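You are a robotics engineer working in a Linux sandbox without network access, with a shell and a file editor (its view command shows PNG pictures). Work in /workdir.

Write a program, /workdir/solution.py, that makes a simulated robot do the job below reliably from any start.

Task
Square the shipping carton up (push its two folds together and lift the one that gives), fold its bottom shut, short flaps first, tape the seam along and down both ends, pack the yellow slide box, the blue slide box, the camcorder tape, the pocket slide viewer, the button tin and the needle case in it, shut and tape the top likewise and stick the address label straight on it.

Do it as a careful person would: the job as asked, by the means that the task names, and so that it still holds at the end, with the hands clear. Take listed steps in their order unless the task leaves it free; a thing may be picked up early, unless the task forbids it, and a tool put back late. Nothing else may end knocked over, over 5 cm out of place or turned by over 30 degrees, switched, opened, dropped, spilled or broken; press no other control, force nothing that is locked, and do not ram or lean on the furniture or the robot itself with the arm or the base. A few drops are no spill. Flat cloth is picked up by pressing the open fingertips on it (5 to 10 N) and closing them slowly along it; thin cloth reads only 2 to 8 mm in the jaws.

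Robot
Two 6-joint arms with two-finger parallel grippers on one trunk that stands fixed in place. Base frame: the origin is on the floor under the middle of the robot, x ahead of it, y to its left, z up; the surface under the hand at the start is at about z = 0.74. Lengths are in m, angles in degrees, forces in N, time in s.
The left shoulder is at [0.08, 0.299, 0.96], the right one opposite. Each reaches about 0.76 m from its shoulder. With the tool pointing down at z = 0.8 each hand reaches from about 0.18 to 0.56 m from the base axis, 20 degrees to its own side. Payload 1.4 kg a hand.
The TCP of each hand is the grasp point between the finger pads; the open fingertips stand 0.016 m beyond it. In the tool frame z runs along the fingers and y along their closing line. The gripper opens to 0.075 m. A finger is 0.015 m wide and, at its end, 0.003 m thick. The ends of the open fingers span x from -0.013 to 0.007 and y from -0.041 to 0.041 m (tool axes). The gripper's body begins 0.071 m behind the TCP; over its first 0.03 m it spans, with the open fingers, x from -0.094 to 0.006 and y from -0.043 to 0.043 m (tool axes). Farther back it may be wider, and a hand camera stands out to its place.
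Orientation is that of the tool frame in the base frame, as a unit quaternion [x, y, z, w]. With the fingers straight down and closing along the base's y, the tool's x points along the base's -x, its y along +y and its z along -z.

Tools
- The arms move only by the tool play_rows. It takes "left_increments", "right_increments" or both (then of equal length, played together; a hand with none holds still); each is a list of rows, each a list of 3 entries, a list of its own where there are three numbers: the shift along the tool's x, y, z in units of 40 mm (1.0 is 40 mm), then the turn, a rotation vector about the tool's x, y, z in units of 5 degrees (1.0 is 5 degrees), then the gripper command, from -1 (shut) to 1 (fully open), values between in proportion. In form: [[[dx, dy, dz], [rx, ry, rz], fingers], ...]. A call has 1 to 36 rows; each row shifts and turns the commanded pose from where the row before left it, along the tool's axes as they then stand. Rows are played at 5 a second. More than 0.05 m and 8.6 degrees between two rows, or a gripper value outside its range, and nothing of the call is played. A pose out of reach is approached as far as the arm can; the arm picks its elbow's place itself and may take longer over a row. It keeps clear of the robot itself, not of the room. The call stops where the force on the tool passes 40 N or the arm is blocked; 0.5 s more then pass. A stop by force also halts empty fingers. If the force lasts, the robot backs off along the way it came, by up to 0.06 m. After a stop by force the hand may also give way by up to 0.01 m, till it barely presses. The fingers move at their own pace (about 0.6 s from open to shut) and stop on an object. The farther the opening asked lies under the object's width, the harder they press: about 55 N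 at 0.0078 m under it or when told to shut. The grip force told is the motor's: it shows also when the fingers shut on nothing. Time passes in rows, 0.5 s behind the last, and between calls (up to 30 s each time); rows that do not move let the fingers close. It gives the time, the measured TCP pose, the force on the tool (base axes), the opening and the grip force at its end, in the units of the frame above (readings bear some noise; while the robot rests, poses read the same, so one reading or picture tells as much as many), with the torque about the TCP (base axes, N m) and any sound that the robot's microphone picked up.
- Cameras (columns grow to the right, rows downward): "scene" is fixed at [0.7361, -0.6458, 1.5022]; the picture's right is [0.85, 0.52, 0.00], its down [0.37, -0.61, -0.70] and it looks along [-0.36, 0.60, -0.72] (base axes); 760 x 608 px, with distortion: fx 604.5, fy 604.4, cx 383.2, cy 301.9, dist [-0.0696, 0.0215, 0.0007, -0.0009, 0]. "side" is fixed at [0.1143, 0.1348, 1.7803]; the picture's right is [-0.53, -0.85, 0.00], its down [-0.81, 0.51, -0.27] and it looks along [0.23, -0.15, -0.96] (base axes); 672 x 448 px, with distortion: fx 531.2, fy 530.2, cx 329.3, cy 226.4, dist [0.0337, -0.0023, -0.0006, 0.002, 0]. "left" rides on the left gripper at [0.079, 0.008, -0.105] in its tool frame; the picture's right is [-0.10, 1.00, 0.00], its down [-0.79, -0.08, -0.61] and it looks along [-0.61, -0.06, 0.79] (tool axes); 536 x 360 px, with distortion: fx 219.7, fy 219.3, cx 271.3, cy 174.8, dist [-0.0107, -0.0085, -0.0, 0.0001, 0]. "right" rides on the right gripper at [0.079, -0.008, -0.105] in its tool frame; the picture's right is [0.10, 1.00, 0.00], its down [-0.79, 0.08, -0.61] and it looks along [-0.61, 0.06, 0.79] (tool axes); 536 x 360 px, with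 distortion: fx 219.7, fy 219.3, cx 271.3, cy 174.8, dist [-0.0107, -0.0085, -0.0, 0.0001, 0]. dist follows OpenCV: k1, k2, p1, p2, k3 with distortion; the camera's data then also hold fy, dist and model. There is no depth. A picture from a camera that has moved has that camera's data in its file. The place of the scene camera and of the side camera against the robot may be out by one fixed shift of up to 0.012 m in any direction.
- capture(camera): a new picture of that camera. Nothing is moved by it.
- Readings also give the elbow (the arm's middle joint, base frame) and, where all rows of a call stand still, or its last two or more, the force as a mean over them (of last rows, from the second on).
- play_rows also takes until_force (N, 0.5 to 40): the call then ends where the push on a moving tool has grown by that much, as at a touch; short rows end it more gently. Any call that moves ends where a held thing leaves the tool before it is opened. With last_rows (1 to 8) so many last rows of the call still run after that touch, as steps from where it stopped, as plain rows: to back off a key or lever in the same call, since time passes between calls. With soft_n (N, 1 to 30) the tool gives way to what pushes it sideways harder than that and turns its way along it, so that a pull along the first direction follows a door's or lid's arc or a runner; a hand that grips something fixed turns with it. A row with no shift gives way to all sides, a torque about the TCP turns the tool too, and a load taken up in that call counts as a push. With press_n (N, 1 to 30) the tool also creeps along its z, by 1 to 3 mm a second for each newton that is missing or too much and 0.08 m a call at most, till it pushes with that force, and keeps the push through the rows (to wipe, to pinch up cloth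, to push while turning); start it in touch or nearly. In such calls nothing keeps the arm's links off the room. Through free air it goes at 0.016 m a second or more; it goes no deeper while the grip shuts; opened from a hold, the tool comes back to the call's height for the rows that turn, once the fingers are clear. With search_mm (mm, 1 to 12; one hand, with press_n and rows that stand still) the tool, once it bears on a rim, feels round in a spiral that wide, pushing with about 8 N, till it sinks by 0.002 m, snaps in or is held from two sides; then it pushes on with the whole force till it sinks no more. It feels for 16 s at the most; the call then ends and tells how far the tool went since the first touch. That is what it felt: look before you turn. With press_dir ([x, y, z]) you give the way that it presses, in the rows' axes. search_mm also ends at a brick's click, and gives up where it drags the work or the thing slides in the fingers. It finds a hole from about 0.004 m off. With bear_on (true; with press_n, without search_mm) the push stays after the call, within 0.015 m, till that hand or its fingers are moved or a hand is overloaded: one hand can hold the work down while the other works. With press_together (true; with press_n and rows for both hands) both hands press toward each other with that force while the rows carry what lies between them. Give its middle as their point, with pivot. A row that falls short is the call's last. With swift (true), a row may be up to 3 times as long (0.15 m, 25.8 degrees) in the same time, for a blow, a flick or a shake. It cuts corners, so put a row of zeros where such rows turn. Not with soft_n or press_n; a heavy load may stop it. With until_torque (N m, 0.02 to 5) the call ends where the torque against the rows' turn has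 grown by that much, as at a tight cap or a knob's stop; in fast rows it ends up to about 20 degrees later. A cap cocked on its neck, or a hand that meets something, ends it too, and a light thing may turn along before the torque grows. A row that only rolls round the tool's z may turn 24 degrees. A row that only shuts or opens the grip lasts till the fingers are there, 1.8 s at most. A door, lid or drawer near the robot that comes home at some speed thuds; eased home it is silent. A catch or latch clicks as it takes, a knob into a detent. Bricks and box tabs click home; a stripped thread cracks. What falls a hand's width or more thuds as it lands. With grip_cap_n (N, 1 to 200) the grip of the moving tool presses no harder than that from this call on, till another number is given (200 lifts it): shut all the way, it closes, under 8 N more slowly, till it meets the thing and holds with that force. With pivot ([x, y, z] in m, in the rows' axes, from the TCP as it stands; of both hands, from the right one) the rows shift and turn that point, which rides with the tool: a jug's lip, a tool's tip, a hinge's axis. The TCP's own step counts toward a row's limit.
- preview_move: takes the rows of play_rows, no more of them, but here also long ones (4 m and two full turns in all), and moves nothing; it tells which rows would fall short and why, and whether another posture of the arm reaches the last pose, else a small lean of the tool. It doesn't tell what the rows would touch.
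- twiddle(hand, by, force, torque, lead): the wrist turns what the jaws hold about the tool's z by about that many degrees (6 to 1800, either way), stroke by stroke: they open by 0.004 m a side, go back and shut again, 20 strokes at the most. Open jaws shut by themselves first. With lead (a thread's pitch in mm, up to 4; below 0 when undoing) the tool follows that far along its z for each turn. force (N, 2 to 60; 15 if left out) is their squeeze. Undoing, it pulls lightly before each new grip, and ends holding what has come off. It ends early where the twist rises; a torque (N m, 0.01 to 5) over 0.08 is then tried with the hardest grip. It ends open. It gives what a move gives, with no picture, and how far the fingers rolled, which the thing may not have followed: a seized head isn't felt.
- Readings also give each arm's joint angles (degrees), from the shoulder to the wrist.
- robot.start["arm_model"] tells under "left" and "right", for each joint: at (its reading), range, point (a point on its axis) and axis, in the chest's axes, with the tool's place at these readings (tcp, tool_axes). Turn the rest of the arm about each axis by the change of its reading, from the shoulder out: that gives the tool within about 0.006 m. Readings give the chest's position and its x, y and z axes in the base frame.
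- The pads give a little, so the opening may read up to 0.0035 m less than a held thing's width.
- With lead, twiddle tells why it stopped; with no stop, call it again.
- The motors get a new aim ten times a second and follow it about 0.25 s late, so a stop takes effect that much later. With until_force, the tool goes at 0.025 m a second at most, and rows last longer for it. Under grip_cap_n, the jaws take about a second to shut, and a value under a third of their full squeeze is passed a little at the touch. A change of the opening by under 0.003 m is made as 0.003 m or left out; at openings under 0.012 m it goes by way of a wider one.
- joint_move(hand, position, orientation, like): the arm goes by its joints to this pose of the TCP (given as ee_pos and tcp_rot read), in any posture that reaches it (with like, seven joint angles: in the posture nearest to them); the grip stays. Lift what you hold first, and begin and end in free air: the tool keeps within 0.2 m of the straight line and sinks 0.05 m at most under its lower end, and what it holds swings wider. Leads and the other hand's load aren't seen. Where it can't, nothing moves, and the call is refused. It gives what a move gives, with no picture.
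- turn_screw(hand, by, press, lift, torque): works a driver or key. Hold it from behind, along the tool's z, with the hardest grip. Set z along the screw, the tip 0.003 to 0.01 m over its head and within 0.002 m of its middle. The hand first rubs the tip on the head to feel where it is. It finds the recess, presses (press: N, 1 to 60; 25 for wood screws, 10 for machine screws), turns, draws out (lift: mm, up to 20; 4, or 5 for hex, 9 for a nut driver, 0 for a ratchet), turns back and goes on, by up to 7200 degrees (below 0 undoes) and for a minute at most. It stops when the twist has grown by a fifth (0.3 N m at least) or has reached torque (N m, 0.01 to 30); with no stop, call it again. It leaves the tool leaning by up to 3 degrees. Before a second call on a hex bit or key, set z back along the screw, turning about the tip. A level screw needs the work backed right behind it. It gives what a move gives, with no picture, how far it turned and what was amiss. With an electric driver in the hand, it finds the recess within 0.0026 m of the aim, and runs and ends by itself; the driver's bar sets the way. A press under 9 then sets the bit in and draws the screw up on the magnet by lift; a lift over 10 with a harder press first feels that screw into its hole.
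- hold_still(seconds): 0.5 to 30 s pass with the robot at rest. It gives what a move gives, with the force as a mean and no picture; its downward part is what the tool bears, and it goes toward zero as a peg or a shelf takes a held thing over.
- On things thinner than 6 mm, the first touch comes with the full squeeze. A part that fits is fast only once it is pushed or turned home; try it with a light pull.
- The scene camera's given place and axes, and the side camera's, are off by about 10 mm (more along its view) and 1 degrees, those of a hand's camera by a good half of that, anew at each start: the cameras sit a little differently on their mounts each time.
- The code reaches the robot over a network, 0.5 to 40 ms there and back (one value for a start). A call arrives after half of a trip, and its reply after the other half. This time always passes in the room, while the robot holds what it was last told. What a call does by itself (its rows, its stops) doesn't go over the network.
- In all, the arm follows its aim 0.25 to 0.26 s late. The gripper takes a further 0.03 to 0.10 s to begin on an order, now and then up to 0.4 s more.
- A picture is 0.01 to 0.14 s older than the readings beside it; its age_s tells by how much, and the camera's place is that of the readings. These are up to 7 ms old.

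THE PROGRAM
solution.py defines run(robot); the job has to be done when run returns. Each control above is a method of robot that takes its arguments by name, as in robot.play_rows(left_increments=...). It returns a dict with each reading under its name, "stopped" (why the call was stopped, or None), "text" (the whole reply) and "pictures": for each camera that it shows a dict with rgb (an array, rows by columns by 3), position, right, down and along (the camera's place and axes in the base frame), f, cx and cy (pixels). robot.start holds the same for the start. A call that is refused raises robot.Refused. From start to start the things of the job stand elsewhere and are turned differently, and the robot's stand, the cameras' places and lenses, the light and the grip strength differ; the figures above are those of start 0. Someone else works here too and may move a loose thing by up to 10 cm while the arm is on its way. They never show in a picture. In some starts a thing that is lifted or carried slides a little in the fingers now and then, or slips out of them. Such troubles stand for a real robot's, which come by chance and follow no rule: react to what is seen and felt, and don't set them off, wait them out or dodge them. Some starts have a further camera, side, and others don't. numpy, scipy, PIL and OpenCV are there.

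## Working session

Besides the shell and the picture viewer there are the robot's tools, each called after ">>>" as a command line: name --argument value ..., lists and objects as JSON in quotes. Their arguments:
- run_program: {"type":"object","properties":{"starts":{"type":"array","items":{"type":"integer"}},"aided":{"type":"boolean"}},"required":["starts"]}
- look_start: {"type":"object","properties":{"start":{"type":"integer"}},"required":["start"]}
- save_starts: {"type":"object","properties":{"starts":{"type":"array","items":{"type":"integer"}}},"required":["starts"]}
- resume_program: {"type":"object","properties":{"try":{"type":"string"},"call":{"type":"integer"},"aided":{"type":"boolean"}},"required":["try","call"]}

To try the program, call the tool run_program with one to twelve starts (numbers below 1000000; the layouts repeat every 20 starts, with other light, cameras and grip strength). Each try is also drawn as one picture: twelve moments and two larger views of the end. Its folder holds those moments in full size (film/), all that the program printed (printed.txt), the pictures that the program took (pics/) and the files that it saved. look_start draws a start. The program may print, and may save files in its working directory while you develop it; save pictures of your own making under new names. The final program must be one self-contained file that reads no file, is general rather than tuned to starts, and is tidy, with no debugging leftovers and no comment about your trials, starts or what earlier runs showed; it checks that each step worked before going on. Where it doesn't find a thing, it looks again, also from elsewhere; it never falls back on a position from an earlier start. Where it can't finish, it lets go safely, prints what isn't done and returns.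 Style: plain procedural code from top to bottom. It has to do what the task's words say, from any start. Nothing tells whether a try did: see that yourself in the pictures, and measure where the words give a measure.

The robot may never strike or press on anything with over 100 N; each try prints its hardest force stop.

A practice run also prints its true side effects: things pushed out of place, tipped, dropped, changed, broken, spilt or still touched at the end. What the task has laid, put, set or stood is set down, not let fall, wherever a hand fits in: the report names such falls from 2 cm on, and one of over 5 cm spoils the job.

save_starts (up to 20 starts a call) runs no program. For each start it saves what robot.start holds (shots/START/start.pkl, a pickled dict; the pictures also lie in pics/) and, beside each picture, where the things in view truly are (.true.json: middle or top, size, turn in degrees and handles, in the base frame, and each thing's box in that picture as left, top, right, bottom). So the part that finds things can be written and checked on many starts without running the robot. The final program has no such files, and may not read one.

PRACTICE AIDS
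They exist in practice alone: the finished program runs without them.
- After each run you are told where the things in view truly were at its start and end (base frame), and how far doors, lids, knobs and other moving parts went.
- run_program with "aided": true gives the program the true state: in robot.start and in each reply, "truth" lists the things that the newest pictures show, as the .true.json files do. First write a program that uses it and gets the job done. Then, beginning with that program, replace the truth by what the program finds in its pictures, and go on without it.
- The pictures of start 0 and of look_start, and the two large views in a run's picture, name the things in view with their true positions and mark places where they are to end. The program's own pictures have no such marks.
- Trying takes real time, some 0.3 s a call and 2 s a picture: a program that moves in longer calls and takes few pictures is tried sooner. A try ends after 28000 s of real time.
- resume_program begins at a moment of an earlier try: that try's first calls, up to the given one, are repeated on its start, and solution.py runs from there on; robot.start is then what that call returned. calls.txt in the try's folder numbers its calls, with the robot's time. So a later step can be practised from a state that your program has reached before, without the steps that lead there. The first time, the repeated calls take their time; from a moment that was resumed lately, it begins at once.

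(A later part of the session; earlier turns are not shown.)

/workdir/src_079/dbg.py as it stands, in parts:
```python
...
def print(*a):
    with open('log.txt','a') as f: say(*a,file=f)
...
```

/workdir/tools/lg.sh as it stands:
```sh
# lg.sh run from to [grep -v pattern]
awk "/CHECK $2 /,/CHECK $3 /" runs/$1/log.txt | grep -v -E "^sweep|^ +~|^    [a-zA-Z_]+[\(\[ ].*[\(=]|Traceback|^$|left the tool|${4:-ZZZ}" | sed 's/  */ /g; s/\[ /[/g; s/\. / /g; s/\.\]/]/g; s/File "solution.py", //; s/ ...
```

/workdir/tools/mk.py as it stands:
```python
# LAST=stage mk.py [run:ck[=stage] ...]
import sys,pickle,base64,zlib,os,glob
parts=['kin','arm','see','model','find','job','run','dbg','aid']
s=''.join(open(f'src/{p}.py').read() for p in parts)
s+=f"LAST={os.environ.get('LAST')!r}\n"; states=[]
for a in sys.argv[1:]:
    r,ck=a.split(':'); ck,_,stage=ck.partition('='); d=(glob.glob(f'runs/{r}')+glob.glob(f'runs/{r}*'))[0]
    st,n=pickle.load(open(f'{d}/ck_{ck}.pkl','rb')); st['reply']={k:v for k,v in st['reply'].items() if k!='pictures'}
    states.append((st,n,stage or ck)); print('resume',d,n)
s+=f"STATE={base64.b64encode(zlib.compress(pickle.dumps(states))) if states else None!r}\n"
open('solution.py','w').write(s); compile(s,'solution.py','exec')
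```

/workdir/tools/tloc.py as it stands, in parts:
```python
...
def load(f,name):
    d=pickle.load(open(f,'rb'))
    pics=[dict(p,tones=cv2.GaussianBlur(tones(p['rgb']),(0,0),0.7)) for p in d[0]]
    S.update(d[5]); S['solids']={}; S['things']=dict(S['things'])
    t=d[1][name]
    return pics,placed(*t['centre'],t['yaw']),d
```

View /workdir/v/m.png

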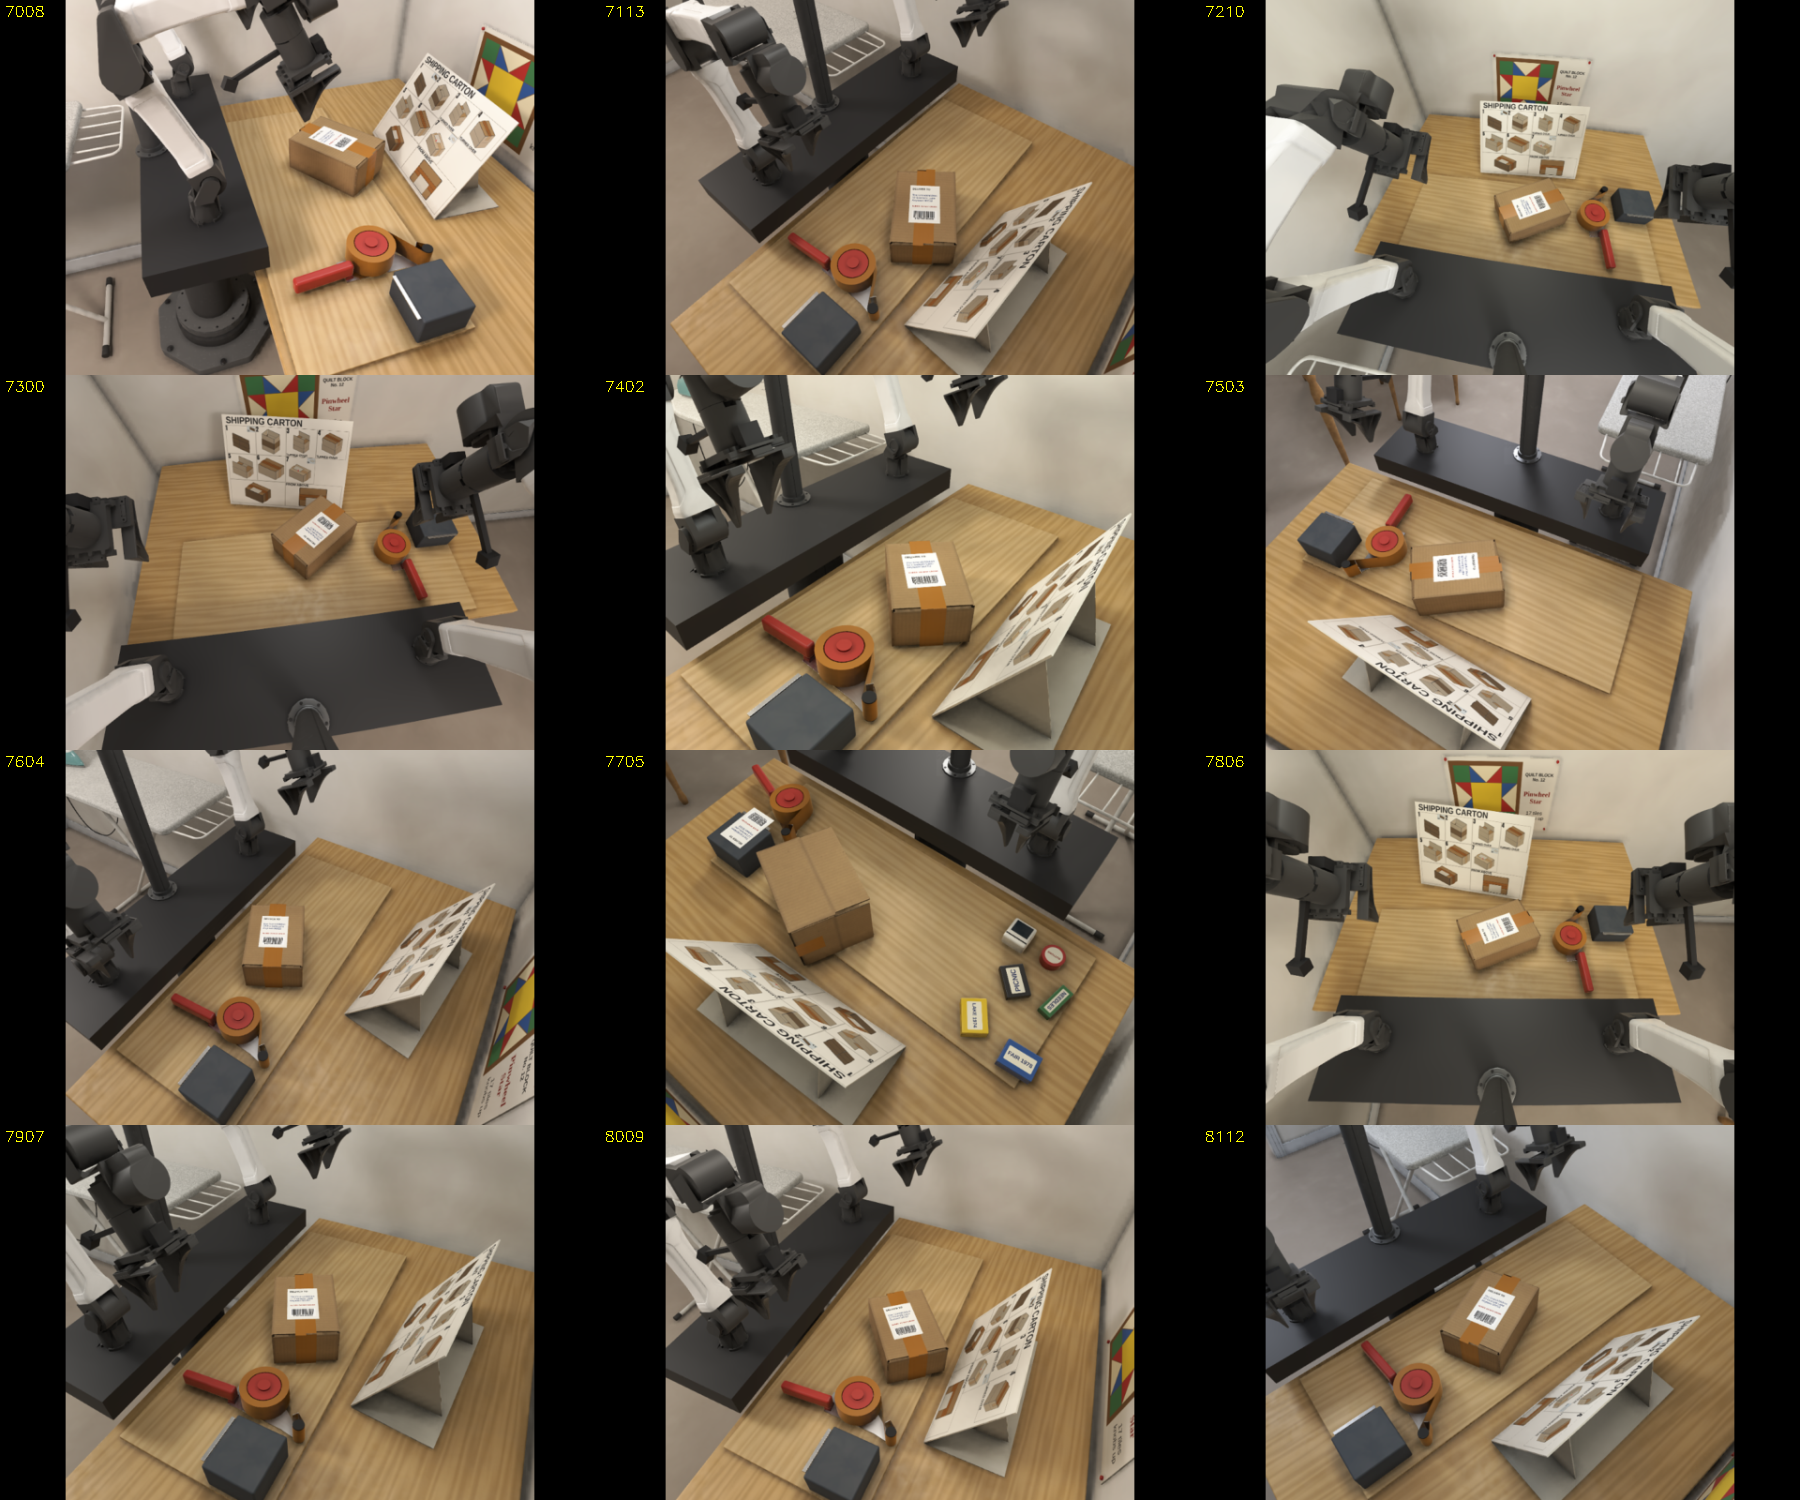

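```bash
cd /workdir && for d in runs/075_* runs/078_*; do echo -n "$(basename $d) "; grep -A1 " hung " $d/log.txt | grep -o "e\[[^]]*\] f\[[^]]*\]" | sed 's/  */ /g;s/\[ /[/g' | sed -n '3,4p;7,8p' | tr '\n' ' '; grep -c " hung " $d/log.txt; done; sed -n 1,374p src/arm.py
```

```text
075_start2000 e[4 3 1] f[3 -7 3] e[-3 0 1] f[-3 8 -1] e[2 6 5] f[4 -12 -2] e[1 8 7] f[0 7 -1] 4
075_start2308 e[3 1 1] f[2 -6 2] e[-3 0 -4] f[-5 6 1] e[7 2 8] f[0 -9 0] e[3 3 9] f[1 9 -3] 4
075_start2512 e[-5 -1 1] f[1 -5 2] e[-2 3 1] f[-4 7 -1] e[-8 3 -5] f[0 -9 1] e[1 5 7] f[-2 7 1] 4
075_start2716 e[2 0 -1] f[1 -4 3] e[0 2 5] f[-3 8 -1] e[-1 3 -3] f[0 -8 1] e[6 6 10] f[0 8 -1] 4
075_start2817 e[2 2 -3] f[2 -5 3] e[-1 2 3] f[-5 7 0] e[3 4 -1] f[1 -9 0] e[2 5 7] f[-2 7 1] 4
075_start2918 e[1 2 -3] f[2 -5 3] e[-5 1 0] f[-4 7 0] e[6 3 3] f[0 -9 0] e[-1 5 11] f[0 8 -2] 4
075_start3002 e[2 -2 3] f[2 -5 2] e[-2 3 -1] f[-4 6 0] e[4 1 6] f[1 -9 -1] e[2 6 7] f[-1 7 -1] 4
075_start3103 e[3 2 -2] f[1 -5 2] e[-4 4 0] f[-4 7 0] e[4 3 1] f[0 -8 0] e[1 7 9] f[0 8 -2] 4
075_start3204 e[5 5 -6] f[0 -4 4] e[-2 4 1] f[-5 7 -1] e[7 8 4] f[1 -10 -1] e[2 8 12] f[-1 7 -1] 4
075_start3306 e[1 3 3] f[1 -5 4] e[-6 2 -3] f[-3 8 -2] e[2 7 5] f[2 -11 0] e[-3 8 6] f[0 7 -1] 4
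075_start3407 e[0 5 -11] f[2 -6 2] e[-4 2 4] f[-4 6 0] e[-1 3 0] f[1 -10 -2] e[6 4 10] f[-1 7 -2] 4
075_start3509 e[-3 1 5] f[1 -4 3] e[-2 2 -1] f[-4 7 -1] e[-4 3 3] f[0 -9 0] e[4 4 10] f[-1 8 -1] 4
078_start4008 e[0 0 -2] f[2 -6 2] e[0 2 5] f[-4 7 0] e[2 3 -2] f[-1 -7 2] e[6 4 12] f[1 9 -2] 4
078_start4313 e[3 0 0] f[2 -5 2] e[0 2 -1] f[-4 7 0] e[5 3 0] f[-1 -8 2] e[2 7 10] f[0 8 -1] 4
078_start5201 e[3 0 0] f[2 -5 2] e[-2 0 -4] f[-4 7 0] e[5 4 2] f[0 -8 0] e[-1 4 7] f[0 8 -2] 4
078_start5303 e[4 -1 1] f[2 -5 2] e[-1 2 -2] f[-4 8 -1] e[4 2 3] f[0 -8 0] e[0 7 7] f[2 10 -3] 4
078_start5406 e[2 -4 5] f[2 -5 1] e[0 -3 -11] f[-4 7 0] e[8 1 9] f[0 -9 -1] e[4 2 2] f[-1 7 -1] 4
078_start5502 e[5 3 1] f[2 -6 2] e[-6 5 0] f[-4 8 -1] e[3 3 9] f[0 -8 -1] e[-3 8 10] f[3 10 -4] 4
078_start5604 e[4 3 0] f[1 -5 3] e[1 4 -1] f[-4 7 -1] e[4 3 2] f[0 -8 1] e[6 7 15] f[0 8 -2] 4
078_start5709 e[0 0 2] f[1 -4 3] e[-1 0 2] f[-5 6 -1] e[2 3 8] f[1 -9 0] e[8 3 10] f[-3 6 1] 4
078_start5816 e[4 -1 1] f[1 -4 3] e[1 -1 5] f[-4 8 -1] e[2 1 -2] f[0 -8 1] e[5 3 11] f[1 9 -2] 4
078_start5917 e[2 6 -4] f[4 -7 3] e[-2 2 0] f[-4 7 -1] e[1 9 -1] f[3 -12 0] e[-4 7 6] f[-1 7 -1] 4
078_start6018 e[4 1 -3] f[0 -4 4] e[-3 3 3] f[-4 7 -1] e[3 1 2] f[0 -8 1] e[2 5 12] f[2 10 -3] 4
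078_start6108 e[7 3 -2] f[1 -4 3] e[2 2 0] f[-4 7 0] e[7 5 0] f[0 -8 1] e[2 6 9] f[0 9 -1] 4


# ---------------------------------------------------------------- moving the arms

MASSES = (0.12, 1.3, 0.85, 0.46, 0.37, 0.7)
FLEX = vec(0.05, 0.068, 0.02, 0.21, 0.18, 0.2)
PLAY = vec(0, 0.2, 0.17, 0.13, 0.12, 0)
DRAG = vec(0.57, 0.065, 0.04, 0.03, 0.14, 0.11)
FRICTION = vec(0.25, 0.6, 0.7, 0.55, 0.4, 0.4)
STIFFNESS = vec(80, 80, 80, 10, 10, 10)
OPEN, SHUT = 1.0, -1.0
S = {}


class Failed(Exception):
    pass


class Slipped(Failed):
    pass


class Cramped(Failed):
    pass


def require(fact, trouble, kind=Failed):
    if not fact:
        raise kind(trouble)


def reading(reply, hand):
    return BASE @ frame(reply[hand + '_ee_pos'], Rot.from_quat(reply[hand + '_tcp_rot']).as_matrix())


def begin(robot):
    S.update(robot=robot, reply=robot.start, mount={}, things={}, solids={}, carried={}, adrift=set(), berth=0.0096)
    S['command'] = {h: reading(robot.start, h) for h in HANDS}
    S['goal'] = {h: reading(robot.start, h) for h in HANDS}
    S['grip'] = {h: OPEN for h in HANDS}
    S['push'] = {h: np.zeros(3) for h in HANDS}
    S['contact'] = {h: vec(0, 0, 0.016) for h in HANDS}
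    S['load'] = {h: (np.zeros(3), np.zeros(3)) for h in HANDS}
    for key in ('offset', 'lead', 'way'):
        S[key] = {h: np.zeros(6) for h in HANDS}


def droop(hand, q):
    """How far the links give under their own weight, unseen by the motors."""
    T, P, A = chain(hand, q)
    middles = np.array([P[1], (P[1] + P[2]) / 2, (P[2] + P[3]) / 2, P[3] * 0.25 + P[4] * 0.75,
                        P[4] + 0.035 * T[:3, 2], P[4] + 0.08 * T[:3, 2]])
    arms = np.array([np.array(MASSES[j:]) @ (middles[j:] - P[j]) for j in range(6)])
    torque = (np.cross(arms, -9.81 * Z) * A).sum(1)
    return FLEX * torque + PLAY * np.tanh(torque / 0.1)


def link_angles(hand):
    """The joint angles behind the gears, but for the encoders' offsets."""
    q = (joints_of(S['reply'], hand) + joints_for(hand, reading(S['reply'], hand))) / 2
    if abs(q - joints_of(S['reply'], hand)).max() > 0.3:
        q = joints_of(S['reply'], hand)
    behind = q - joints_for(hand, S['command'][hand])
    trail = np.clip(behind, -1.5 * FRICTION, 1.5 * FRICTION)
    return q + droop(hand, q) + DRAG * trail + FLEX * STIFFNESS * np.radians(behind - trail)


def pose(hand):
    return forward(hand, link_angles(hand) + S['offset'][hand])


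def width(hand):
    return S['reply'][hand + '_width']


def opening(metres):
    return float(np.clip(metres / 0.0375 - 1, -1, 1))


def between(A, B, share):
    return frame(A[:3, 3] + share * (B[:3, 3] - A[:3, 3]), A[:3, :3] @ turn(rotvec(A[:3, :3].T @ B[:3, :3]), share))


def distance(A, B):
    return np.linalg.norm(A[:3, 3] - B[:3, 3]), np.linalg.norm(rotvec(A[:3, :3].T @ B[:3, :3]))


def play(steps, **options):
    """Send steps of commanded poses and grips as rows, and carry on past those that fall short."""
    hands = list(steps[0])
    for _ in range(12 + len(steps) // 30):
        rows, last = [], {h: (S['command'][h], None) for h in hands}
        for step in steps:
            far, angle = np.max([distance(last[h][0], step[h][0]) for h in hands], 0)
            parts = int(max(far / 0.049, angle / 8.5)) + 1
            rows += [{h: (between(last[h][0], step[h][0], (k + 1) / parts), step[h][1]) for h in hands}
                     for k in range(parts)]
            last = step
        increments = {h + '_increments': [] for h in hands}
        for h in hands:
            for A, (B, grip) in zip([S['command'][h]] + [row[h][0] for row in rows], [row[h] for row in rows[:36]]):
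                by = inverse(A) @ B
                increments[h + '_increments'].append([(by[:3, 3] / 0.04).tolist(),
                                                      (rotvec(by[:3, :3]) / 5).tolist(), grip])
        S['reply'] = S['robot'].play_rows(**increments, **options)
        short = re.search(r'(left|right) hand out of reach\D*(\d+).*?short by ([\d.]+) m', S['reply']['text'])
        played, stopped = int(short[2]) if short else 36, S['reply']['stopped']
        steps = rows[played:]
        for h in hands:
            S['command'][h], S['grip'][h] = rows[:played][-1][h]
        if stopped:
            after_stop(hands)
            return stopped
        if short:
            hand, by = short[1], float(short[3])
            S['command'][hand] = shifted(S['command'][hand],
                                         by * unit((reading(S['reply'], hand) - S['command'][hand])[:3, 3]))
            S['adrift'].add(hand)
            require(by < 0.06, f'the {hand} arm is at the end of its reach', Cramped)
        if not steps:
            return None
    raise Cramped('an arm keeps falling short of its way')


def anchor(hand):
    """Note that the robot has made the measured pose its commanded one."""
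    S['command'][hand], S['lead'][hand], S['way'][hand] = reading(S['reply'], hand), np.zeros(6), np.zeros(6)
    S['goal'][hand], S['push'][hand] = pose(hand), np.zeros(3)
    S['adrift'].discard(hand)


def after_stop(hands):
    """A stop takes the push off both hands; give it back to one that was holding the work."""
    holding = {h: S['command'][h] for h in HANDS if h not in hands and S['push'][h].any()}
    for hand in set(HANDS) - set(holding):
        anchor(hand)
    for hand, pressed in holding.items():
        S['command'][hand] = eased = reading(S['reply'], hand)
        play([{hand: (between(eased, pressed, share), S['grip'][hand])} for share in np.linspace(0.1, 1, 10)])


def regain(hand):
    """After a row that fell short, the commanded pose is only roughly known until a joint move sets it."""
    now = S['reply']
    try:
        S['reply'] = S['robot'].joint_move(hand=hand, position=now[hand + '_ee_pos'],
                                           orientation=now[hand + '_tcp_rot'], like=now[hand + '_joint angles'])
    except S['robot'].Refused:
        return
    anchor(hand)


def give(hand, q, force, at):
    """The degrees by which the joints' aims must lead for the hand to push with the force at a point of the tool."""
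    T, P, A = chain(hand, q)
    return (np.cross(apply(T, at) - P, force) * A).sum(1) * (np.degrees(1 / STIFFNESS) + FLEX)


def within_reach(hand, T):
    """Joint angles for the pose; where the joints do not go so far, the tool leans about its point of contact."""
    def miss(q):
        by = inverse(T) @ forward(hand, q)
        return np.r_[1000 * (apply(by, S['contact'][hand]) - S['contact'][hand]), rotvec(by[:3, :3])]

    if margin(hand, T) > -0.1:
        return joints_for(hand, T)
    best = least_squares(miss, np.clip(joints_for(hand, T), *LIMITS.T), bounds=LIMITS.T, ftol=1e-3)
    if abs(best.fun).max() > 2: print('    LEANT', hand, best.fun.round(), joints_for(hand, T).round())  #D
    require(abs(best.fun).max() < 25, f'the {hand} arm cannot reach a pose on its way')
    return best.x


def move(paths, speed=0.2, spin=36.0, grip=None, push=None, wait=0, least=1, **options):
    """Take the hands together through their lists of true poses."""
    paths = {h: [p] if isinstance(p, np.ndarray) and p.ndim == 2 else list(p) for h, p in paths.items()}
    legs = max(len(p) for p in paths.values())
    paths = {h: [S['goal'][h]] + p + p[-1:] * (legs - len(p)) for h, p in paths.items()}
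    steps, last = [], {h: within_reach(h, S['goal'][h]) for h in paths}
    push = {h: np.asarray((push or {}).get(h, np.zeros(3)), float) for h in paths}
    for leg in range(legs):
        far, angle = np.max([distance(p[leg], p[leg + 1]) for p in paths.values()], 0)
        count = int(max(least, np.ceil(5 * far / speed - 0.05), np.ceil(5 * angle / spin - 0.05)))
        for i in range(count):
            steps.append({})
            for h, p in paths.items():
                q = within_reach(h, between(p[leg], p[leg + 1], (i + 1) / count))
                S['way'][h] = np.clip(S['way'][h] + (q - last[h]) / 0.4, -1, 1)
                force = S['push'][h] + (push[h] - S['push'][h]) * (leg + (i + 1) / count) / legs
                motor = (q - S['offset'][h] - droop(h, q) + S['lead'][h] + FRICTION * S['way'][h]
                         + give(h, q, force, S['contact'][h]) + give(h, q, *S['load'][h]))
                last[h], motor = q, np.clip(motor, LIMITS[:, 0] + 0.5, LIMITS[:, 1] - 0.5)
                steps[-1][h] = forward(h, motor), (grip or {}).get(h, S['grip'][h])
    for h, p in paths.items():
        S['goal'][h], S['push'][h] = p[-1], push[h]
    stopped = play(steps + steps[-1:] * wait, **options)
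    if stopped and 'left the tool' in stopped and not S['carried']:
        return move({h: p[-1] for h, p in paths.items()}, speed, spin, grip, push, wait, least, **options)
    for h in list(S['carried']):
        if stopped:
            fingers(h, SHUT)
        if width(h) < 0.012:
            unload(h)
            print('    SLIPPED', h)  #D
            raise Slipped(f'something slipped out of the {h} hand')
    return stopped


def unload(hand):
    S['carried'].pop(hand, None)
    S['load'][hand] = np.zeros(3), np.zeros(3)


def settle(hands, within=0.0015, tries=5):
    """Take out what the soft joints fall short of the goal."""
    for _ in range(tries):
        short = {h: S['goal'][h][:3, 3] - pose(h)[:3, 3] for h in hands}
        off = [h for h in hands if np.any(abs(short[h]) > within)]
        if not off:
            return
        for h in off:
            beyond = shifted(S['goal'][h], np.clip(short[h], -0.008, 0.008))
            S['lead'][h] = S['lead'][h] + joints_for(h, beyond) - joints_for(h, S['goal'][h])
        move({h: S['goal'][h] for h in off})


def force_for(hand, lead):
    """The force at the hand's point of contact that comes of the joints' aims leading by these degrees."""
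    T, P, A = chain(hand, joints_for(hand, pose(hand)))
    unit_leads = np.cross(A, apply(T, S['contact'][hand]) - P) * (np.degrees(1 / STIFFNESS) + FLEX)[:, None]
    return np.linalg.lstsq(unit_leads / FRICTION[:, None], lead / FRICTION, rcond=None)[0]


def pushing(hand):
    """The force with which the hand pushes, by how far its joints trail their aims."""
    q = joints_for(hand, reading(S['reply'], hand))
    return force_for(hand, joints_for(hand, S['command'][hand]) - q - give(hand, q, *S['load'][hand]))


def track(paths, most=16.0, **options):
    """Take the hands pose by pose against a resistance, each time making up for what they fell short."""
    paths = {h: [p] if isinstance(p, np.ndarray) and p.ndim == 2 else list(p) for h, p in paths.items()}
    for k in range(max(len(p) for p in paths.values())):
        stopped = move({h: p[min(k, len(p) - 1)] for h, p in paths.items()}, **options)
        if stopped:
            return stopped
        for h in paths:
            pressed = S['push'][h] / (np.linalg.norm(S['push'][h]) + 1e-9)
            beyond = apply(pose(h), S['contact'][h]) - apply(S['goal'][h], S['contact'][h])
            wanted = shifted(S['goal'][h], pressed * max(pressed @ beyond, -0.012))
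            lead = S['lead'][h] + 0.9 * (joints_for(h, wanted) - joints_for(h, pose(h)))
            S['lead'][h] = lead * min(1, most / (np.linalg.norm(force_for(h, lead)) + 1e-9))
    return None


def go(hand, path, grip=None, exact=False, **options):
    stopped = move({hand: path}, grip=None if grip is None else {hand: grip}, **options)
    if exact and not stopped:
        settle([hand])
    return stopped


def fingers(hand, grip, **options):
    return play([{hand: (S['command'][hand], grip)}] * 2, **options)


def relax(hand):
    S['lead'][hand] = np.zeros(6)


def shifted(T, *by):
    return frame(T[:3, 3] + np.ravel(by), T[:3, :3])


def tip(point, R, at=(0, 0, 0.016)):
    """The pose that has the fingertips, or another spot of the tool, at the point."""
    return frame(np.asarray(point) - R @ at, R)


def by_joints(hand, a, b):
    return [forward(hand, q) for q in np.linspace(a, b, int(abs(b - a).max() / 14) + 2)[1:]]


def swing(hand, goal, speed=0.15, spin=30):
    """Go through free air by the joints' shortest way."""
    go(hand, by_joints(hand, within_reach(hand, S['goal'][hand]), within_reach(hand, goal)), speed=speed, spin=spin)


# ---------------------------------------------------------------- keeping clear

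PARK = {h: frame([0.27, 0.30 * SIDE[h], 1.07], aim(0, 25)) for h in HANDS}
STAND = [(frame([0, 0, 0.77]), (0.165, 0.42, 0.075)), (frame([0, 0, 1.1]), (0.035, 0.035, 0.4)),
         (frame([0.5, 0, 0.649]), (0.5, 1, 0.1))]


def balls(hand, q, gap):
    """Middles and radii of balls that stand for the arm, its hand with the jaws so far apart, and its load."""
    T, P, A = chain(hand, q)
    tool = [(x, s * (gap / 2 + y), z, r) for x, y, z, r in (
        (0, 0, 0.011, 0.005), (-0.004, 0.002, -0.004, 0.008), (-0.008, 0.004, -0.022, 0.012),
        (-0.006, 0.012, -0.052, 0.015), (-0.03, 0.008, -0.045, 0.014), (-0.056, 0.012, -0.06, 0.015)) for s in (-1, 1)]
    tool += [(x, y, -0.086, 0.019) for x in (-0.01, -0.044, -0.078) for y in (-0.03, 0, 0.03)]
    tool += [(0.079, 0.008 * SIDE[hand], -0.11, 0.021), (0.045, 0, -0.12, 0.01), (0.015, 0, -0.13, 0.01),
             (-0.044, 0, -0.125, 0.033), *S['carried'].get(hand, ())]
    tool = np.array(tool)
    elbow, wrist, middle, up = P[..., 2, :], P[..., 3, :], P[..., 4, :], A[..., 4, :]
    arm = np.stack([*np.linspace(elbow, wrist, 7), *np.linspace(P[..., 1, :], elbow, 6)[1:-1],
                    middle, middle + 0.06 * up, (wrist + middle) / 2 + 0.035 * up], -2)
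    tips = tool[:, :3] @ np.swapaxes(T[..., :3, :3], -1, -2) + T[..., None, :3, 3]
    return np.concatenate([tips, arm], -2), np.r_[tool[:, 3], np.full(14, 0.038)]


def apart(first, second):
    (a, ra), (b, rb) = first, second
    squares = (a * a).sum(-1)[..., None] + (b * b).sum(-1)[..., None, :] - 2 * a @ np.swapaxes(b, -1, -2)
    return (np.sqrt(abs(squares)) - ra[:, None] - rb).min((-1, -2))


def room(spheres, solids, skip=0):
    """How far the balls, but for the first few, are from the boxes (frame, half sizes)."""
    least = np.ones(spheres[0].shape[:-2])
    for T, half in solids:
        out = abs((spheres[0] - T[:3, 3]) @ T[:3, :3]) - half
        gaps = np.linalg.norm(np.maximum(out, 0), axis=-1) + np.minimum(out.max(-1), 0) - spheres[1]
        least = np.minimum(least, gaps[..., skip:].min(-1))
    return least


def route(hand, goal, gap):
    """Poses that lead to the goal by the joints, as high and far round as it takes to keep clear."""
    mate = HANDS[hand == 'left']
    other = balls(mate, joints_for(mate, S['goal'][mate]), width(mate))
    a, b = within_reach(hand, S['goal'][hand]), within_reach(hand, goal)

    def raised(q, by):
        return np.clip(q + by * vec(0, -0.7, -0.3, 0.6, 0, 0), LIMITS[:, 0] + 4, LIMITS[:, 1] - 4)

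    def cost(p, q):
        far = abs((q - p) * vec(1, 1, 1, 0.6, 0.5, 0.3)).max()
        swept = balls(hand, np.linspace(p, q, int(far / 2) + 2), gap)
        free = np.minimum(apart(swept, other), room(swept, STAND + list(S['solids'].values())))
        return far * (1 + np.mean((np.maximum(0.03 - free, 0) / 0.01) ** 3)) + 2

    nodes = [a, b] + [raised(q, by) for q in (a, b, (a + b) / 2) for by in (8, 20, 36)] + [joints_for(hand, PARK[hand])]
    routes, done = {0: (0.0, [0])}, set()
    while 1 not in done:
        i = min(routes.keys() - done, key=routes.get)
        done.add(i)
        for j in set(range(len(nodes))) - done if i != 1 else ():
            routes[j] = min(routes.get(j, (np.inf, [])), (routes[i][0] + cost(nodes[i], nodes[j]), routes[i][1] + [j]))
    stops = [nodes[i] for i in routes[1][1]]
    return [T for p, q in zip(stops, stops[1:]) for T in by_joints(hand, p, q)]


def travel(hand, goal, grip=None):
    """Go through free air; where something is met on the way, rise and go on from there."""
    if hand in S['adrift']:
        regain(hand)
    relax(hand)
    for _ in range(3):
        gap = max(width(hand), 0 if grip is None else (grip + 1) * 0.0375)
        if not go(hand, route(hand, goal, gap), grip, speed=0.22, spin=40):
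            return
        go(hand, shifted(S['goal'][hand], 0, 0, 0.025), speed=0.08)
    raise Failed(f'something is in the way of the {hand} arm')


def merit(hand, paths, solids, gap=0.0):
    """What each of many paths (path, step, 4, 4) is worth by the reach and the room that it leaves."""
    swept = balls(hand, joints_for(hand, paths), gap)
    free = np.minimum(room(swept, solids), room(swept, STAND, 6))
    post = (np.linalg.norm((swept[0] - SHOULDERS[hand])[..., :2], axis=-1) - swept[1])[..., :-14].min(-1) - 0.065
    body = np.minimum(room(swept, [(T, half + 0.08 * Y) for T, half in STAND[:2]]), post)
    shares = margin(hand, paths) / 12, (free + 0.004) / 0.012, (body - S['berth']) / 0.012
    return -sum(3 * np.maximum(1 - share.min(1), 0) ** 2 for share in shares)
```

```bash
cd /workdir && LAST=upright python3 tools/mk.py && wc -l solution.py
```

```text
2106 solution.py
```

>>> run_program --starts '[7705,8205,8312]' --aided true

```text
start 7705: the program ran to its end; ended at 562 s after 468 calls; force stops 0; side effects: none; picture: runs/080_start7705/film.png
truly, at the start (base frame, m): shipping carton middle [0.319, 0.183, 0.751], turned -91.0 degrees; yellow slide box middle [0.465, 0.392, 0.764], turned 36.0 degrees; shipping carton inside top [0.276, 0.183, 0.827], turned -91.0 degrees; blue slide box middle [0.486, 0.513, 0.764], turned 94.0 degrees; camcorder tape middle [0.328, 0.344, 0.758], turned -135.0 degrees; pocket slide viewer middle [0.24, 0.369, 0.766], turned -91.0 degrees; button tin middle [0.241, 0.457, 0.762], turned -91.0 degrees; needle case middle [0.329, 0.513, 0.759], turned -12.0 degrees; address label middle [0.418, -0.318, 0.824], turned -91.0 degrees; shipping carton back bottom flap middle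 [0.231, 0.034, 0.76], turned to 0.0 degrees (shut 90.0, open 0.0); shipping carton back wall middle [0.317, 0.033, 0.76], turned to 178.0 degrees (shut 90.0, open 0.0); packing board middle [0.347, 0.077, 0.744], turned -91.0 degrees; shipping carton back top flap middle [0.403, 0.032, 0.76], turned to 0.0 degrees (shut 90.0, open 0.0); shipping carton front bottom flap middle [0.232, 0.184, 0.751], turned to 0.0 degrees (shut 90.0, open 0.0); shipping carton left bottom flap middle [0.236, 0.219, 0.757], turned to 0.0 degrees (shut 90.0, open 0.0); shipping carton left wall middle [0.319, 0.218, 0.757], turned to 2.0 degrees (shut 90.0, open 0.0)
truly, at the end (base frame, m): shipping carton middle [0.395, 0.0, 0.799], turned -58.0 degrees; yellow slide box middle [0.465, 0.392, 0.764], turned 36.0 degrees; shipping carton inside top [0.33, -0.04, 0.757], turned -58.0 degrees; blue slide box middle [0.486, 0.513, 0.764], turned 94.0 degrees; camcorder tape middle [0.341, 0.418, 0.758], turned -136.0 degrees; pocket slide viewer middle [0.24, 0.368, 0.766], turned -91.0 degrees; button tin middle [0.241, 0.456, 0.762], turned -91.0 degrees; needle case middle [0.329, 0.513, 0.759], turned -12.0 degrees; address label middle [0.418, -0.318, 0.824], turned -91.0 degrees; shipping carton front top flap middle [0.396, 0.001, 0.885], turned to -1.4 degrees (shut 90.0, open 0.0); shipping carton left top flap middle [0.272, 0.052, 0.881], turned to 1.2 degrees (shut 90.0, open 0.0); shipping carton back top flap middle [0.266, -0.084, 0.885], turned to 0.1 degrees (shut 90.0, open 0.0); shipping carton right top flap middle [0.389, -0.137, 0.881], turned to 1.1 degrees (shut 90.0, open 0.0); shipping carton left wall middle [0.272, 0.053, 0.799], turned to 88.4 degrees (shut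 90.0, open 0.0); shipping carton front bottom flap middle [0.362, -0.02, 0.751], turned to 90.2 degrees (shut 90.0, open 0.0); shipping carton left bottom flap middle [0.293, 0.021, 0.755], turned to 89.9 degrees (shut 90.0, open 0.0)
truly, parts that move: shipping carton back bottom flap turns from 90 (shut) to 0 (open) degrees: 0 at the start, -2.6 to 90.3 on the way, 90.3 at the end; shipping carton back wall turns from 90 (shut) to 0 (open) degrees: 178 at the start, 45 to 178 on the way, 91.6 at the end; shipping carton back top flap turns from 90 (shut) to 0 (open) degrees: 0 at the start, -1.3 to 0.5 on the way, 0.1 at the end; shipping carton front bottom flap turns from 90 (shut) to 0 (open) degrees: 0 at the start, -5.4 to 90.3 on the way, 90.2 at the end; shipping carton left bottom flap turns from 90 (shut) to 0 (open) degrees: 0 at the start, 0 to 102.7 on the way, 89.9 at the end; shipping carton left wall turns from 90 (shut) to 0 (open) degrees: 2 at the start, 2 to 135 on the way, 88.4 at the end; shipping carton left top flap turns from 90 (shut) to 0 (open) degrees: 0 at the start, 0 to 1.3 on the way, 1.2 at the end; shipping carton front top flap turns from 90 (shut) to 0 (open) degrees: 0 at the start, -1.7 to 1.7 on the way, -1.4 at the end

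start 8205: the program ran to its end; ended at 557 s after 460 calls; force stops 0; side effects: none; picture: runs/080_start8205/film.png
truly, at the start (base frame, m): yellow slide box middle [0.465, 0.392, 0.764], turned 36.0 degrees; shipping carton inside top [0.276, 0.183, 0.827], turned -91.0 degrees; blue slide box middle [0.486, 0.513, 0.764], turned 94.0 degrees; camcorder tape middle [0.328, 0.343, 0.758], turned -135.0 degrees; pocket slide viewer middle [0.241, 0.368, 0.766], turned -91.0 degrees; button tin middle [0.241, 0.456, 0.762], turned -91.0 degrees; needle case middle [0.329, 0.512, 0.759], turned -12.0 degrees; address label middle [0.418, -0.319, 0.824], turned -91.0 degrees; shipping carton back bottom flap middle [0.231, 0.034, 0.76], turned to 0.0 degrees (shut 90.0, open 0.0); shipping carton back wall middle [0.317, 0.033, 0.76], turned to 178.0 degrees (shut 90.0, open 0.0); packing board middle [0.347, 0.077, 0.744], turned -91.0 degrees; shipping carton back top flap middle [0.403, 0.032, 0.76], turned to 0.0 degrees (shut 90.0, open 0.0); shipping carton right top flap middle [0.399, -0.003, 0.753], turned to -0.0 degrees (shut 90.0, open 0.0); shipping carton front bottom flap middle [0.232, 0.183, 0.751], turned to 0.0 degrees (shut 90.0, open 0.0); shipping carton left bottom flap middle [0.237, 0.219, 0.757], turned to 0.0 degrees (shut 90.0, open 0.0); shipping carton left wall middle [0.319, 0.218, 0.757], turned to 2.0 degrees (shut 90.0, open 0.0)
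truly, at the end (base frame, m): shipping carton middle [0.397, -0.001, 0.799], turned -59.0 degrees; yellow slide box middle [0.465, 0.392, 0.764], turned 36.0 degrees; shipping carton inside top [0.332, -0.041, 0.757], turned -59.0 degrees; blue slide box middle [0.486, 0.513, 0.764], turned 94.0 degrees; camcorder tape middle [0.336, 0.418, 0.758], turned -135.0 degrees; pocket slide viewer middle [0.24, 0.368, 0.766], turned -91.0 degrees; button tin middle [0.241, 0.456, 0.762], turned -91.0 degrees; needle case middle [0.329, 0.512, 0.759], turned -12.0 degrees; address label middle [0.418, -0.319, 0.824], turned -91.0 degrees; shipping carton front top flap middle [0.398, 0.0, 0.885], turned to -0.9 degrees (shut 90.0, open 0.0); shipping carton left top flap middle [0.275, 0.053, 0.881], turned to 0.4 degrees (shut 90.0, open 0.0); shipping carton back top flap middle [0.269, -0.084, 0.886], turned to 0.2 degrees (shut 90.0, open 0.0); shipping carton right top flap middle [0.391, -0.137, 0.881], turned to 1.1 degrees (shut 90.0, open 0.0); shipping carton left wall middle [0.275, 0.053, 0.799], turned to 88.4 degrees (shut 90.0, open 0.0); shipping carton front bottom flap middle [0.365, -0.021, 0.751], turned to 90.2 degrees (shut 90.0, open 0.0); shipping carton left bottom flap middle [0.295, 0.021, 0.755], turned to 89.9 degrees (shut 90.0, open 0.0)
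truly, parts that move: shipping carton back bottom flap turns from 90 (shut) to 0 (open) degrees: 0 at the start, -3.3 to 89.9 on the way, 89.9 at the end; shipping carton back wall turns from 90 (shut) to 0 (open) degrees: 178 at the start, 45 to 178 on the way, 91.6 at the end; shipping carton back top flap turns from 90 (shut) to 0 (open) degrees: 0 at the start, -1.4 to 0.5 on the way, 0.2 at the end; shipping carton right top flap turns from 90 (shut) to 0 (open) degrees: -0 at the start, -0 to 1.3 on the way, 1.1 at the end; shipping carton front bottom flap turns from 90 (shut) to 0 (open) degrees: 0 at the start, -5.2 to 90.3 on the way, 90.2 at the end; shipping carton left bottom flap turns from 90 (shut) to 0 (open) degrees: 0 at the start, 0 to 107.4 on the way, 89.9 at the end; shipping carton left wall turns from 90 (shut) to 0 (open) degrees: 2 at the start, 2 to 135 on the way, 88.4 at the end; shipping carton left top flap turns from 90 (shut) to 0 (open) degrees: 0 at the start, 0 to 0.4 on the way, 0.4 at the end

start 8312: the program ran to its end; ended at 568 s after 465 calls; force stops 0; side effects: none; picture: runs/080_start8312/film.png
truly, at the start (base frame, m): shipping carton middle [0.309, 0.173, 0.751], turned -91.0 degrees; yellow slide box middle [0.477, 0.408, 0.764], turned -57.0 degrees; shipping carton inside top [0.267, 0.174, 0.827], turned -91.0 degrees; blue slide box middle [0.51, 0.519, 0.764], turned -72.0 degrees; camcorder tape middle [0.368, 0.332, 0.758], turned -74.0 degrees; pocket slide viewer middle [0.231, 0.359, 0.766], turned -91.0 degrees; button tin middle [0.252, 0.509, 0.762], turned -47.0 degrees; needle case middle [0.337, 0.512, 0.759], turned 117.0 degrees; address label middle [0.408,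 -0.328, 0.824], turned -91.0 degrees; shipping carton back wall middle [0.307, 0.024, 0.76], turned to 178.0 degrees (shut 90.0, open 0.0); shipping carton back bottom flap middle [0.221, 0.025, 0.76], turned to 0.0 degrees (shut 90.0, open 0.0); packing board middle [0.337, 0.068, 0.744], turned -91.0 degrees; shipping carton back top flap middle [0.393, 0.023, 0.76], turned to 0.0 degrees (shut 90.0, open 0.0); shipping carton front bottom flap middle [0.222, 0.174, 0.751], turned to 0.0 degrees (shut 90.0, open 0.0); shipping carton left wall middle [0.309, 0.209, 0.757], turned to 2.0 degrees (shut 90.0, open 0.0); shipping carton left bottom flap middle [0.227, 0.21, 0.757], turned to 0.0 degrees (shut 90.0, open 0.0)
truly, at the end (base frame, m): shipping carton middle [0.387, -0.007, 0.799], turned -57.0 degrees; yellow slide box middle [0.477, 0.408, 0.764], turned -57.0 degrees; shipping carton inside top [0.322, -0.048, 0.757], turned -57.0 degrees; blue slide box middle [0.51, 0.519, 0.764], turned -72.0 degrees; camcorder tape middle [0.358, 0.379, 0.758], turned -73.0 degrees; pocket slide viewer middle [0.231, 0.359, 0.766], turned -91.0 degrees; button tin middle [0.252, 0.509, 0.762], turned -47.0 degrees; needle case middle [0.337, 0.512, 0.759], turned 117.0 degrees; address label middle [0.408, -0.328, 0.824], turned -91.0 degrees; shipping carton front top flap middle [0.387, -0.006, 0.885], turned to -1.2 degrees (shut 90.0, open 0.0); shipping carton left top flap middle [0.263, 0.044, 0.881], turned to 1.1 degrees (shut 90.0, open 0.0); shipping carton back top flap middle [0.26, -0.093, 0.885], turned to 0.4 degrees (shut 90.0, open 0.0); shipping carton right top flap middle [0.383, -0.143, 0.881], turned to 1.2 degrees (shut 90.0, open 0.0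); shipping carton left wall middle [0.263, 0.044, 0.799], turned to 88.4 degrees (shut 90.0, open 0.0); shipping carton front bottom flap middle [0.355, -0.027, 0.751], turned to 90.2 degrees (shut 90.0, open 0.0); shipping carton left bottom flap middle [0.284, 0.013, 0.755], turned to 89.9 degrees (shut 90.0, open 0.0)
truly, parts that move: shipping carton back wall turns from 90 (shut) to 0 (open) degrees: 178 at the start, 45 to 178 on the way, 91.6 at the end; shipping carton back bottom flap turns from 90 (shut) to 0 (open) degrees: 0 at the start, -2.6 to 90.3 on the way, 90.3 at the end; shipping carton back top flap turns from 90 (shut) to 0 (open) degrees: 0 at the start, -1.9 to 0.4 on the way, 0.4 at the end; shipping carton front bottom flap turns from 90 (shut) to 0 (open) degrees: 0 at the start, -4.5 to 90.3 on the way, 90.2 at the end; shipping carton left wall turns from 90 (shut) to 0 (open) degrees: 2 at the start, 2 to 135 on the way, 88.4 at the end; shipping carton left bottom flap turns from 90 (shut) to 0 (open) degrees: 0 at the start, 0 to 114.2 on the way, 89.9 at the end; shipping carton left top flap turns from 90 (shut) to 0 (open) degrees: 0 at the start, 0 to 1.6 on the way, 1.1 at the end; shipping carton front top flap turns from 90 (shut) to 0 (open) degrees: 0 at the start, -2.2 to 1.6 on the way, -1.2 at the end
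```

```bash
cd /workdir && for s in 7705 8205; do sh tools/lg.sh 080_start$s taped upright | grep -v "viewer\|tin \|box \|camcorder\|needle" | cut -c1-230; echo; done; diff <(cut -d' ' -f1,4 runs/079_start7705/calls.txt) <(cut -d' ' -f1,4 runs/080_start7705/calls.txt) | head -5
```

```text
CHECK taped 426 t 512.8 wall 814
72 carton [.421 -.083 .873] -49.6 by [-1 -1 0] -.0 th 88 [88 90 91 89] s0.52 vs truth [-5 1 0] .7 tilt 0 lbf=90 lw=88 rbf=90
73 hung [.37, -.136, .873] -50.0 90 lbf=90 lw=88 rbf=90 | l [.309 -.037 .872] e[3 -8 11] f[8 -8 -4] w0.0 r [.459 -.206 .859] e[2 -1 -2] f[-5 7 -1] w0.0
74 hung [.374, -.097, .98] -58.0 165 fbf=90 lbf=90 lw=88 rbf=90 | l [.313 .003 .962] e[2 -3 8] f[3 -6 0] w0.0 r [.425 -.194 .951] e[-2 2 -4] f[-4 7 0] w0.0
75 hung [.376, -.042, .941] -83.0 170 fbf=90 lbf=90 lw=88 | l [.36 .073 .92 ] e[0 -1 2] f[0 -7 2] w0.0 r [.377 -.154 .915] e[-3 4 -3] f[1 8 0] w0.0
76 hung [.402, -.039, .906] -84.0 179 fbf=90 lbf=90 lw=88 | l [.383 .074 .879] e[3 0 3] f[-1 -7 2] w0.0 r [.4 -.152 .883] e[0 5 7] f[-1 7 0] w0.0
 MOVED [-.054 .043 0 -35 ] .18919441417751706 .5817204233804046
77 carton [.377 -.004 .873] -83.8 by [-46 78 2] -34.3 th 82 [89 87 94 85] s0.27 vs truth [-25 27 45] .5 tilt 90 lbf=90 lw=88 rbf=90
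78 carton [.396 -.04 .824] -83.6 by [-6 1 4] 1.4 th 91 [2 -1 1 -1] s0.57 
79 carton [.395 -.041 .824] -83.6 by [-2 -2 5] -.0 th 90 [1 -1 5 1] s0.56 vs truth [-7 0 -4] .8 tilt 0 fbf=90 lbf=90 lw=88
80 tipped [.461, -.036, .91] -84.0 154 fbf=90 lw=88 | l [.374 -.052 .95 ] e[0 -1 -2] f[0 0 0] w2.7 r [.277 -.3 1.057] e[0 0 0] f[0 0 0] w0.0
81 carton [.325 -.042 .799] -57.8 by [-1 1 2] .2 th 91 [1 4 3 -2] s0.62 vs truth [-6 0 -0] .5 tilt 0 fbf=90 lbf=89 lw=88
CHECK upright 468 t 561.5 wall 878


CHECK taped 418 t 508.1 wall 801
71 carton [.421 -.078 .873] -48.8 by [-0 0 -0] .7 th 87 [91 91 92 90] s0.50 vs truth [-3 1 0] 1.4 tilt 0 lbf=89 lw=88 rbf=89
72 hung [.37, -.13, .873] -50.0 90 fbf=90 lbf=89 lw=88 rbf=89 | l [.309 -.032 .871] e[3 -7 10] f[8 -8 -4] w0.0 r [.461 -.199 .862] e[2 0 1] f[-6 7 -1] w0.0
73 hung [.374, -.092, .979] -60.0 165 fbf=90 lbf=89 lw=88 rbf=89 | l [.315 .008 .957] e[4 -1 3] f[1 -5 3] w0.0 r [.427 -.19 .952] e[-1 1 -2] f[-4 7 0] w0.0
74 hung [.373, -.041, .942] -85.0 169 fbf=90 lbf=89 lw=88 rbf=89 | l [.361 .072 .919] e[1 -1 1] f[-1 -6 2] w0.0 r [.377 -.154 .917] e[-4 4 -1] f[3 10 -3] w0.0
75 hung [.4, -.037, .905] -86.0 180 fbf=90 lbf=89 lw=88 rbf=89 | l [.386 .075 .878] e[6 2 2] f[0 -8 1] w0.0 r [.4 -.151 .883] e[0 7 7] f[-1 6 0] w0.0
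76 carton [.433 -.084 .873] -43.7 by [12 -6 1] 5.8 th 91 [91 91 89 90] s0.18 vs truth [33 -44 45] 42.4 tilt 92 lbf=89 lw=88 rbf=89
77 carton [.395 -.039 .824] -85.6 by [-7 3 4] -.6 th 90 [2 -0 -1 -2] s0.54 
78 carton [.394 -.039 .824] -85.2 by [-1 -0 4] .4 th 91 [-0 -0 3 1] s0.58 vs truth [-6 2 -4] .8 tilt 0 fbf=90 lbf=89 lw=88
79 tipped [.457, -.037, .911] -86.0 154 fbf=90 lbf=89 lw=88 rbf=89 | l [.372 -.05 .949] e[-1 -1 -2] f[0 0 0] w2.5 r [.278 -.3 1.055] e[1 0 0] f[-2 0 4] w0.0
80 carton [.329 -.044 .799] -58.4 by [3 -0 2] -.4 th 91 [0 3 2 -2] s0.62 vs truth [-5 -1 -0] .2 tilt 0 fbf=90 lbf=89 lw=88
CHECK upright 460 t 557.2 wall 865

81c81
< 81 play_rows
---
> 81 capture
127,128c127,128
```

```bash
cd /workdir && cat runs/079_start7705/pics/443_right.json; echo; python3 - <<'EOF'
import json,glob,numpy as np
np.set_printoptions(precision=3,suppress=True)
for f in sorted(glob.glob('/workdir/runs/079_start7705/pics/4[4-9]*_[lr]*.json')):
    d=json.load(open(f)); print(f[-16:],np.array(d['position']),np.array(d['along']))
EOF
```

```text
{"position": [0.4103, -0.352, 0.8883], "right": [-0.7319, 0.4889, 0.4747], "down": [0.3912, -0.269, 0.8801], "along": [0.5579, 0.8298, 0.0056], "f": 219.7, "cx": 271.3, "cy": 174.8, "fy": 219.3, "dist": [-0.0107, -0.0085, -0.0, 0.0001, 0], "model": "radial", "age_s": 0.082}
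cs/442_left.json [0.15  0.002 0.91 ] [ 0.993 -0.018 -0.12 ]
s/443_right.json [ 0.41  -0.352  0.888] [0.558 0.83  0.006]
cs/456_left.json [0.245 0.213 0.961] [ 0.789 -0.607 -0.09 ]
s/457_right.json [ 0.259 -0.267  0.947] [ 0.942  0.335 -0.005]
cs/461_left.json [0.104 0.068 0.909] [ 0.947 -0.304 -0.106]
s/462_right.json [ 0.256 -0.343  0.889] [0.773 0.635 0.002]
cs/472_left.json [0.115 0.116 0.966] [ 0.923 -0.372 -0.099]
s/473_right.json [ 0.258 -0.342  0.953] [0.814 0.582 0.004]
cs/477_left.json [0.267 0.216 0.905] [ 0.689 -0.721 -0.078]
s/478_right.json [ 0.205 -0.215  0.89 ] [0.982 0.188 0.011]
cs/488_left.json [0.279 0.242 0.971] [ 0.668 -0.74  -0.08 ]
s/489_right.json [ 0.193 -0.229  0.961] [0.988 0.155 0.013]
```

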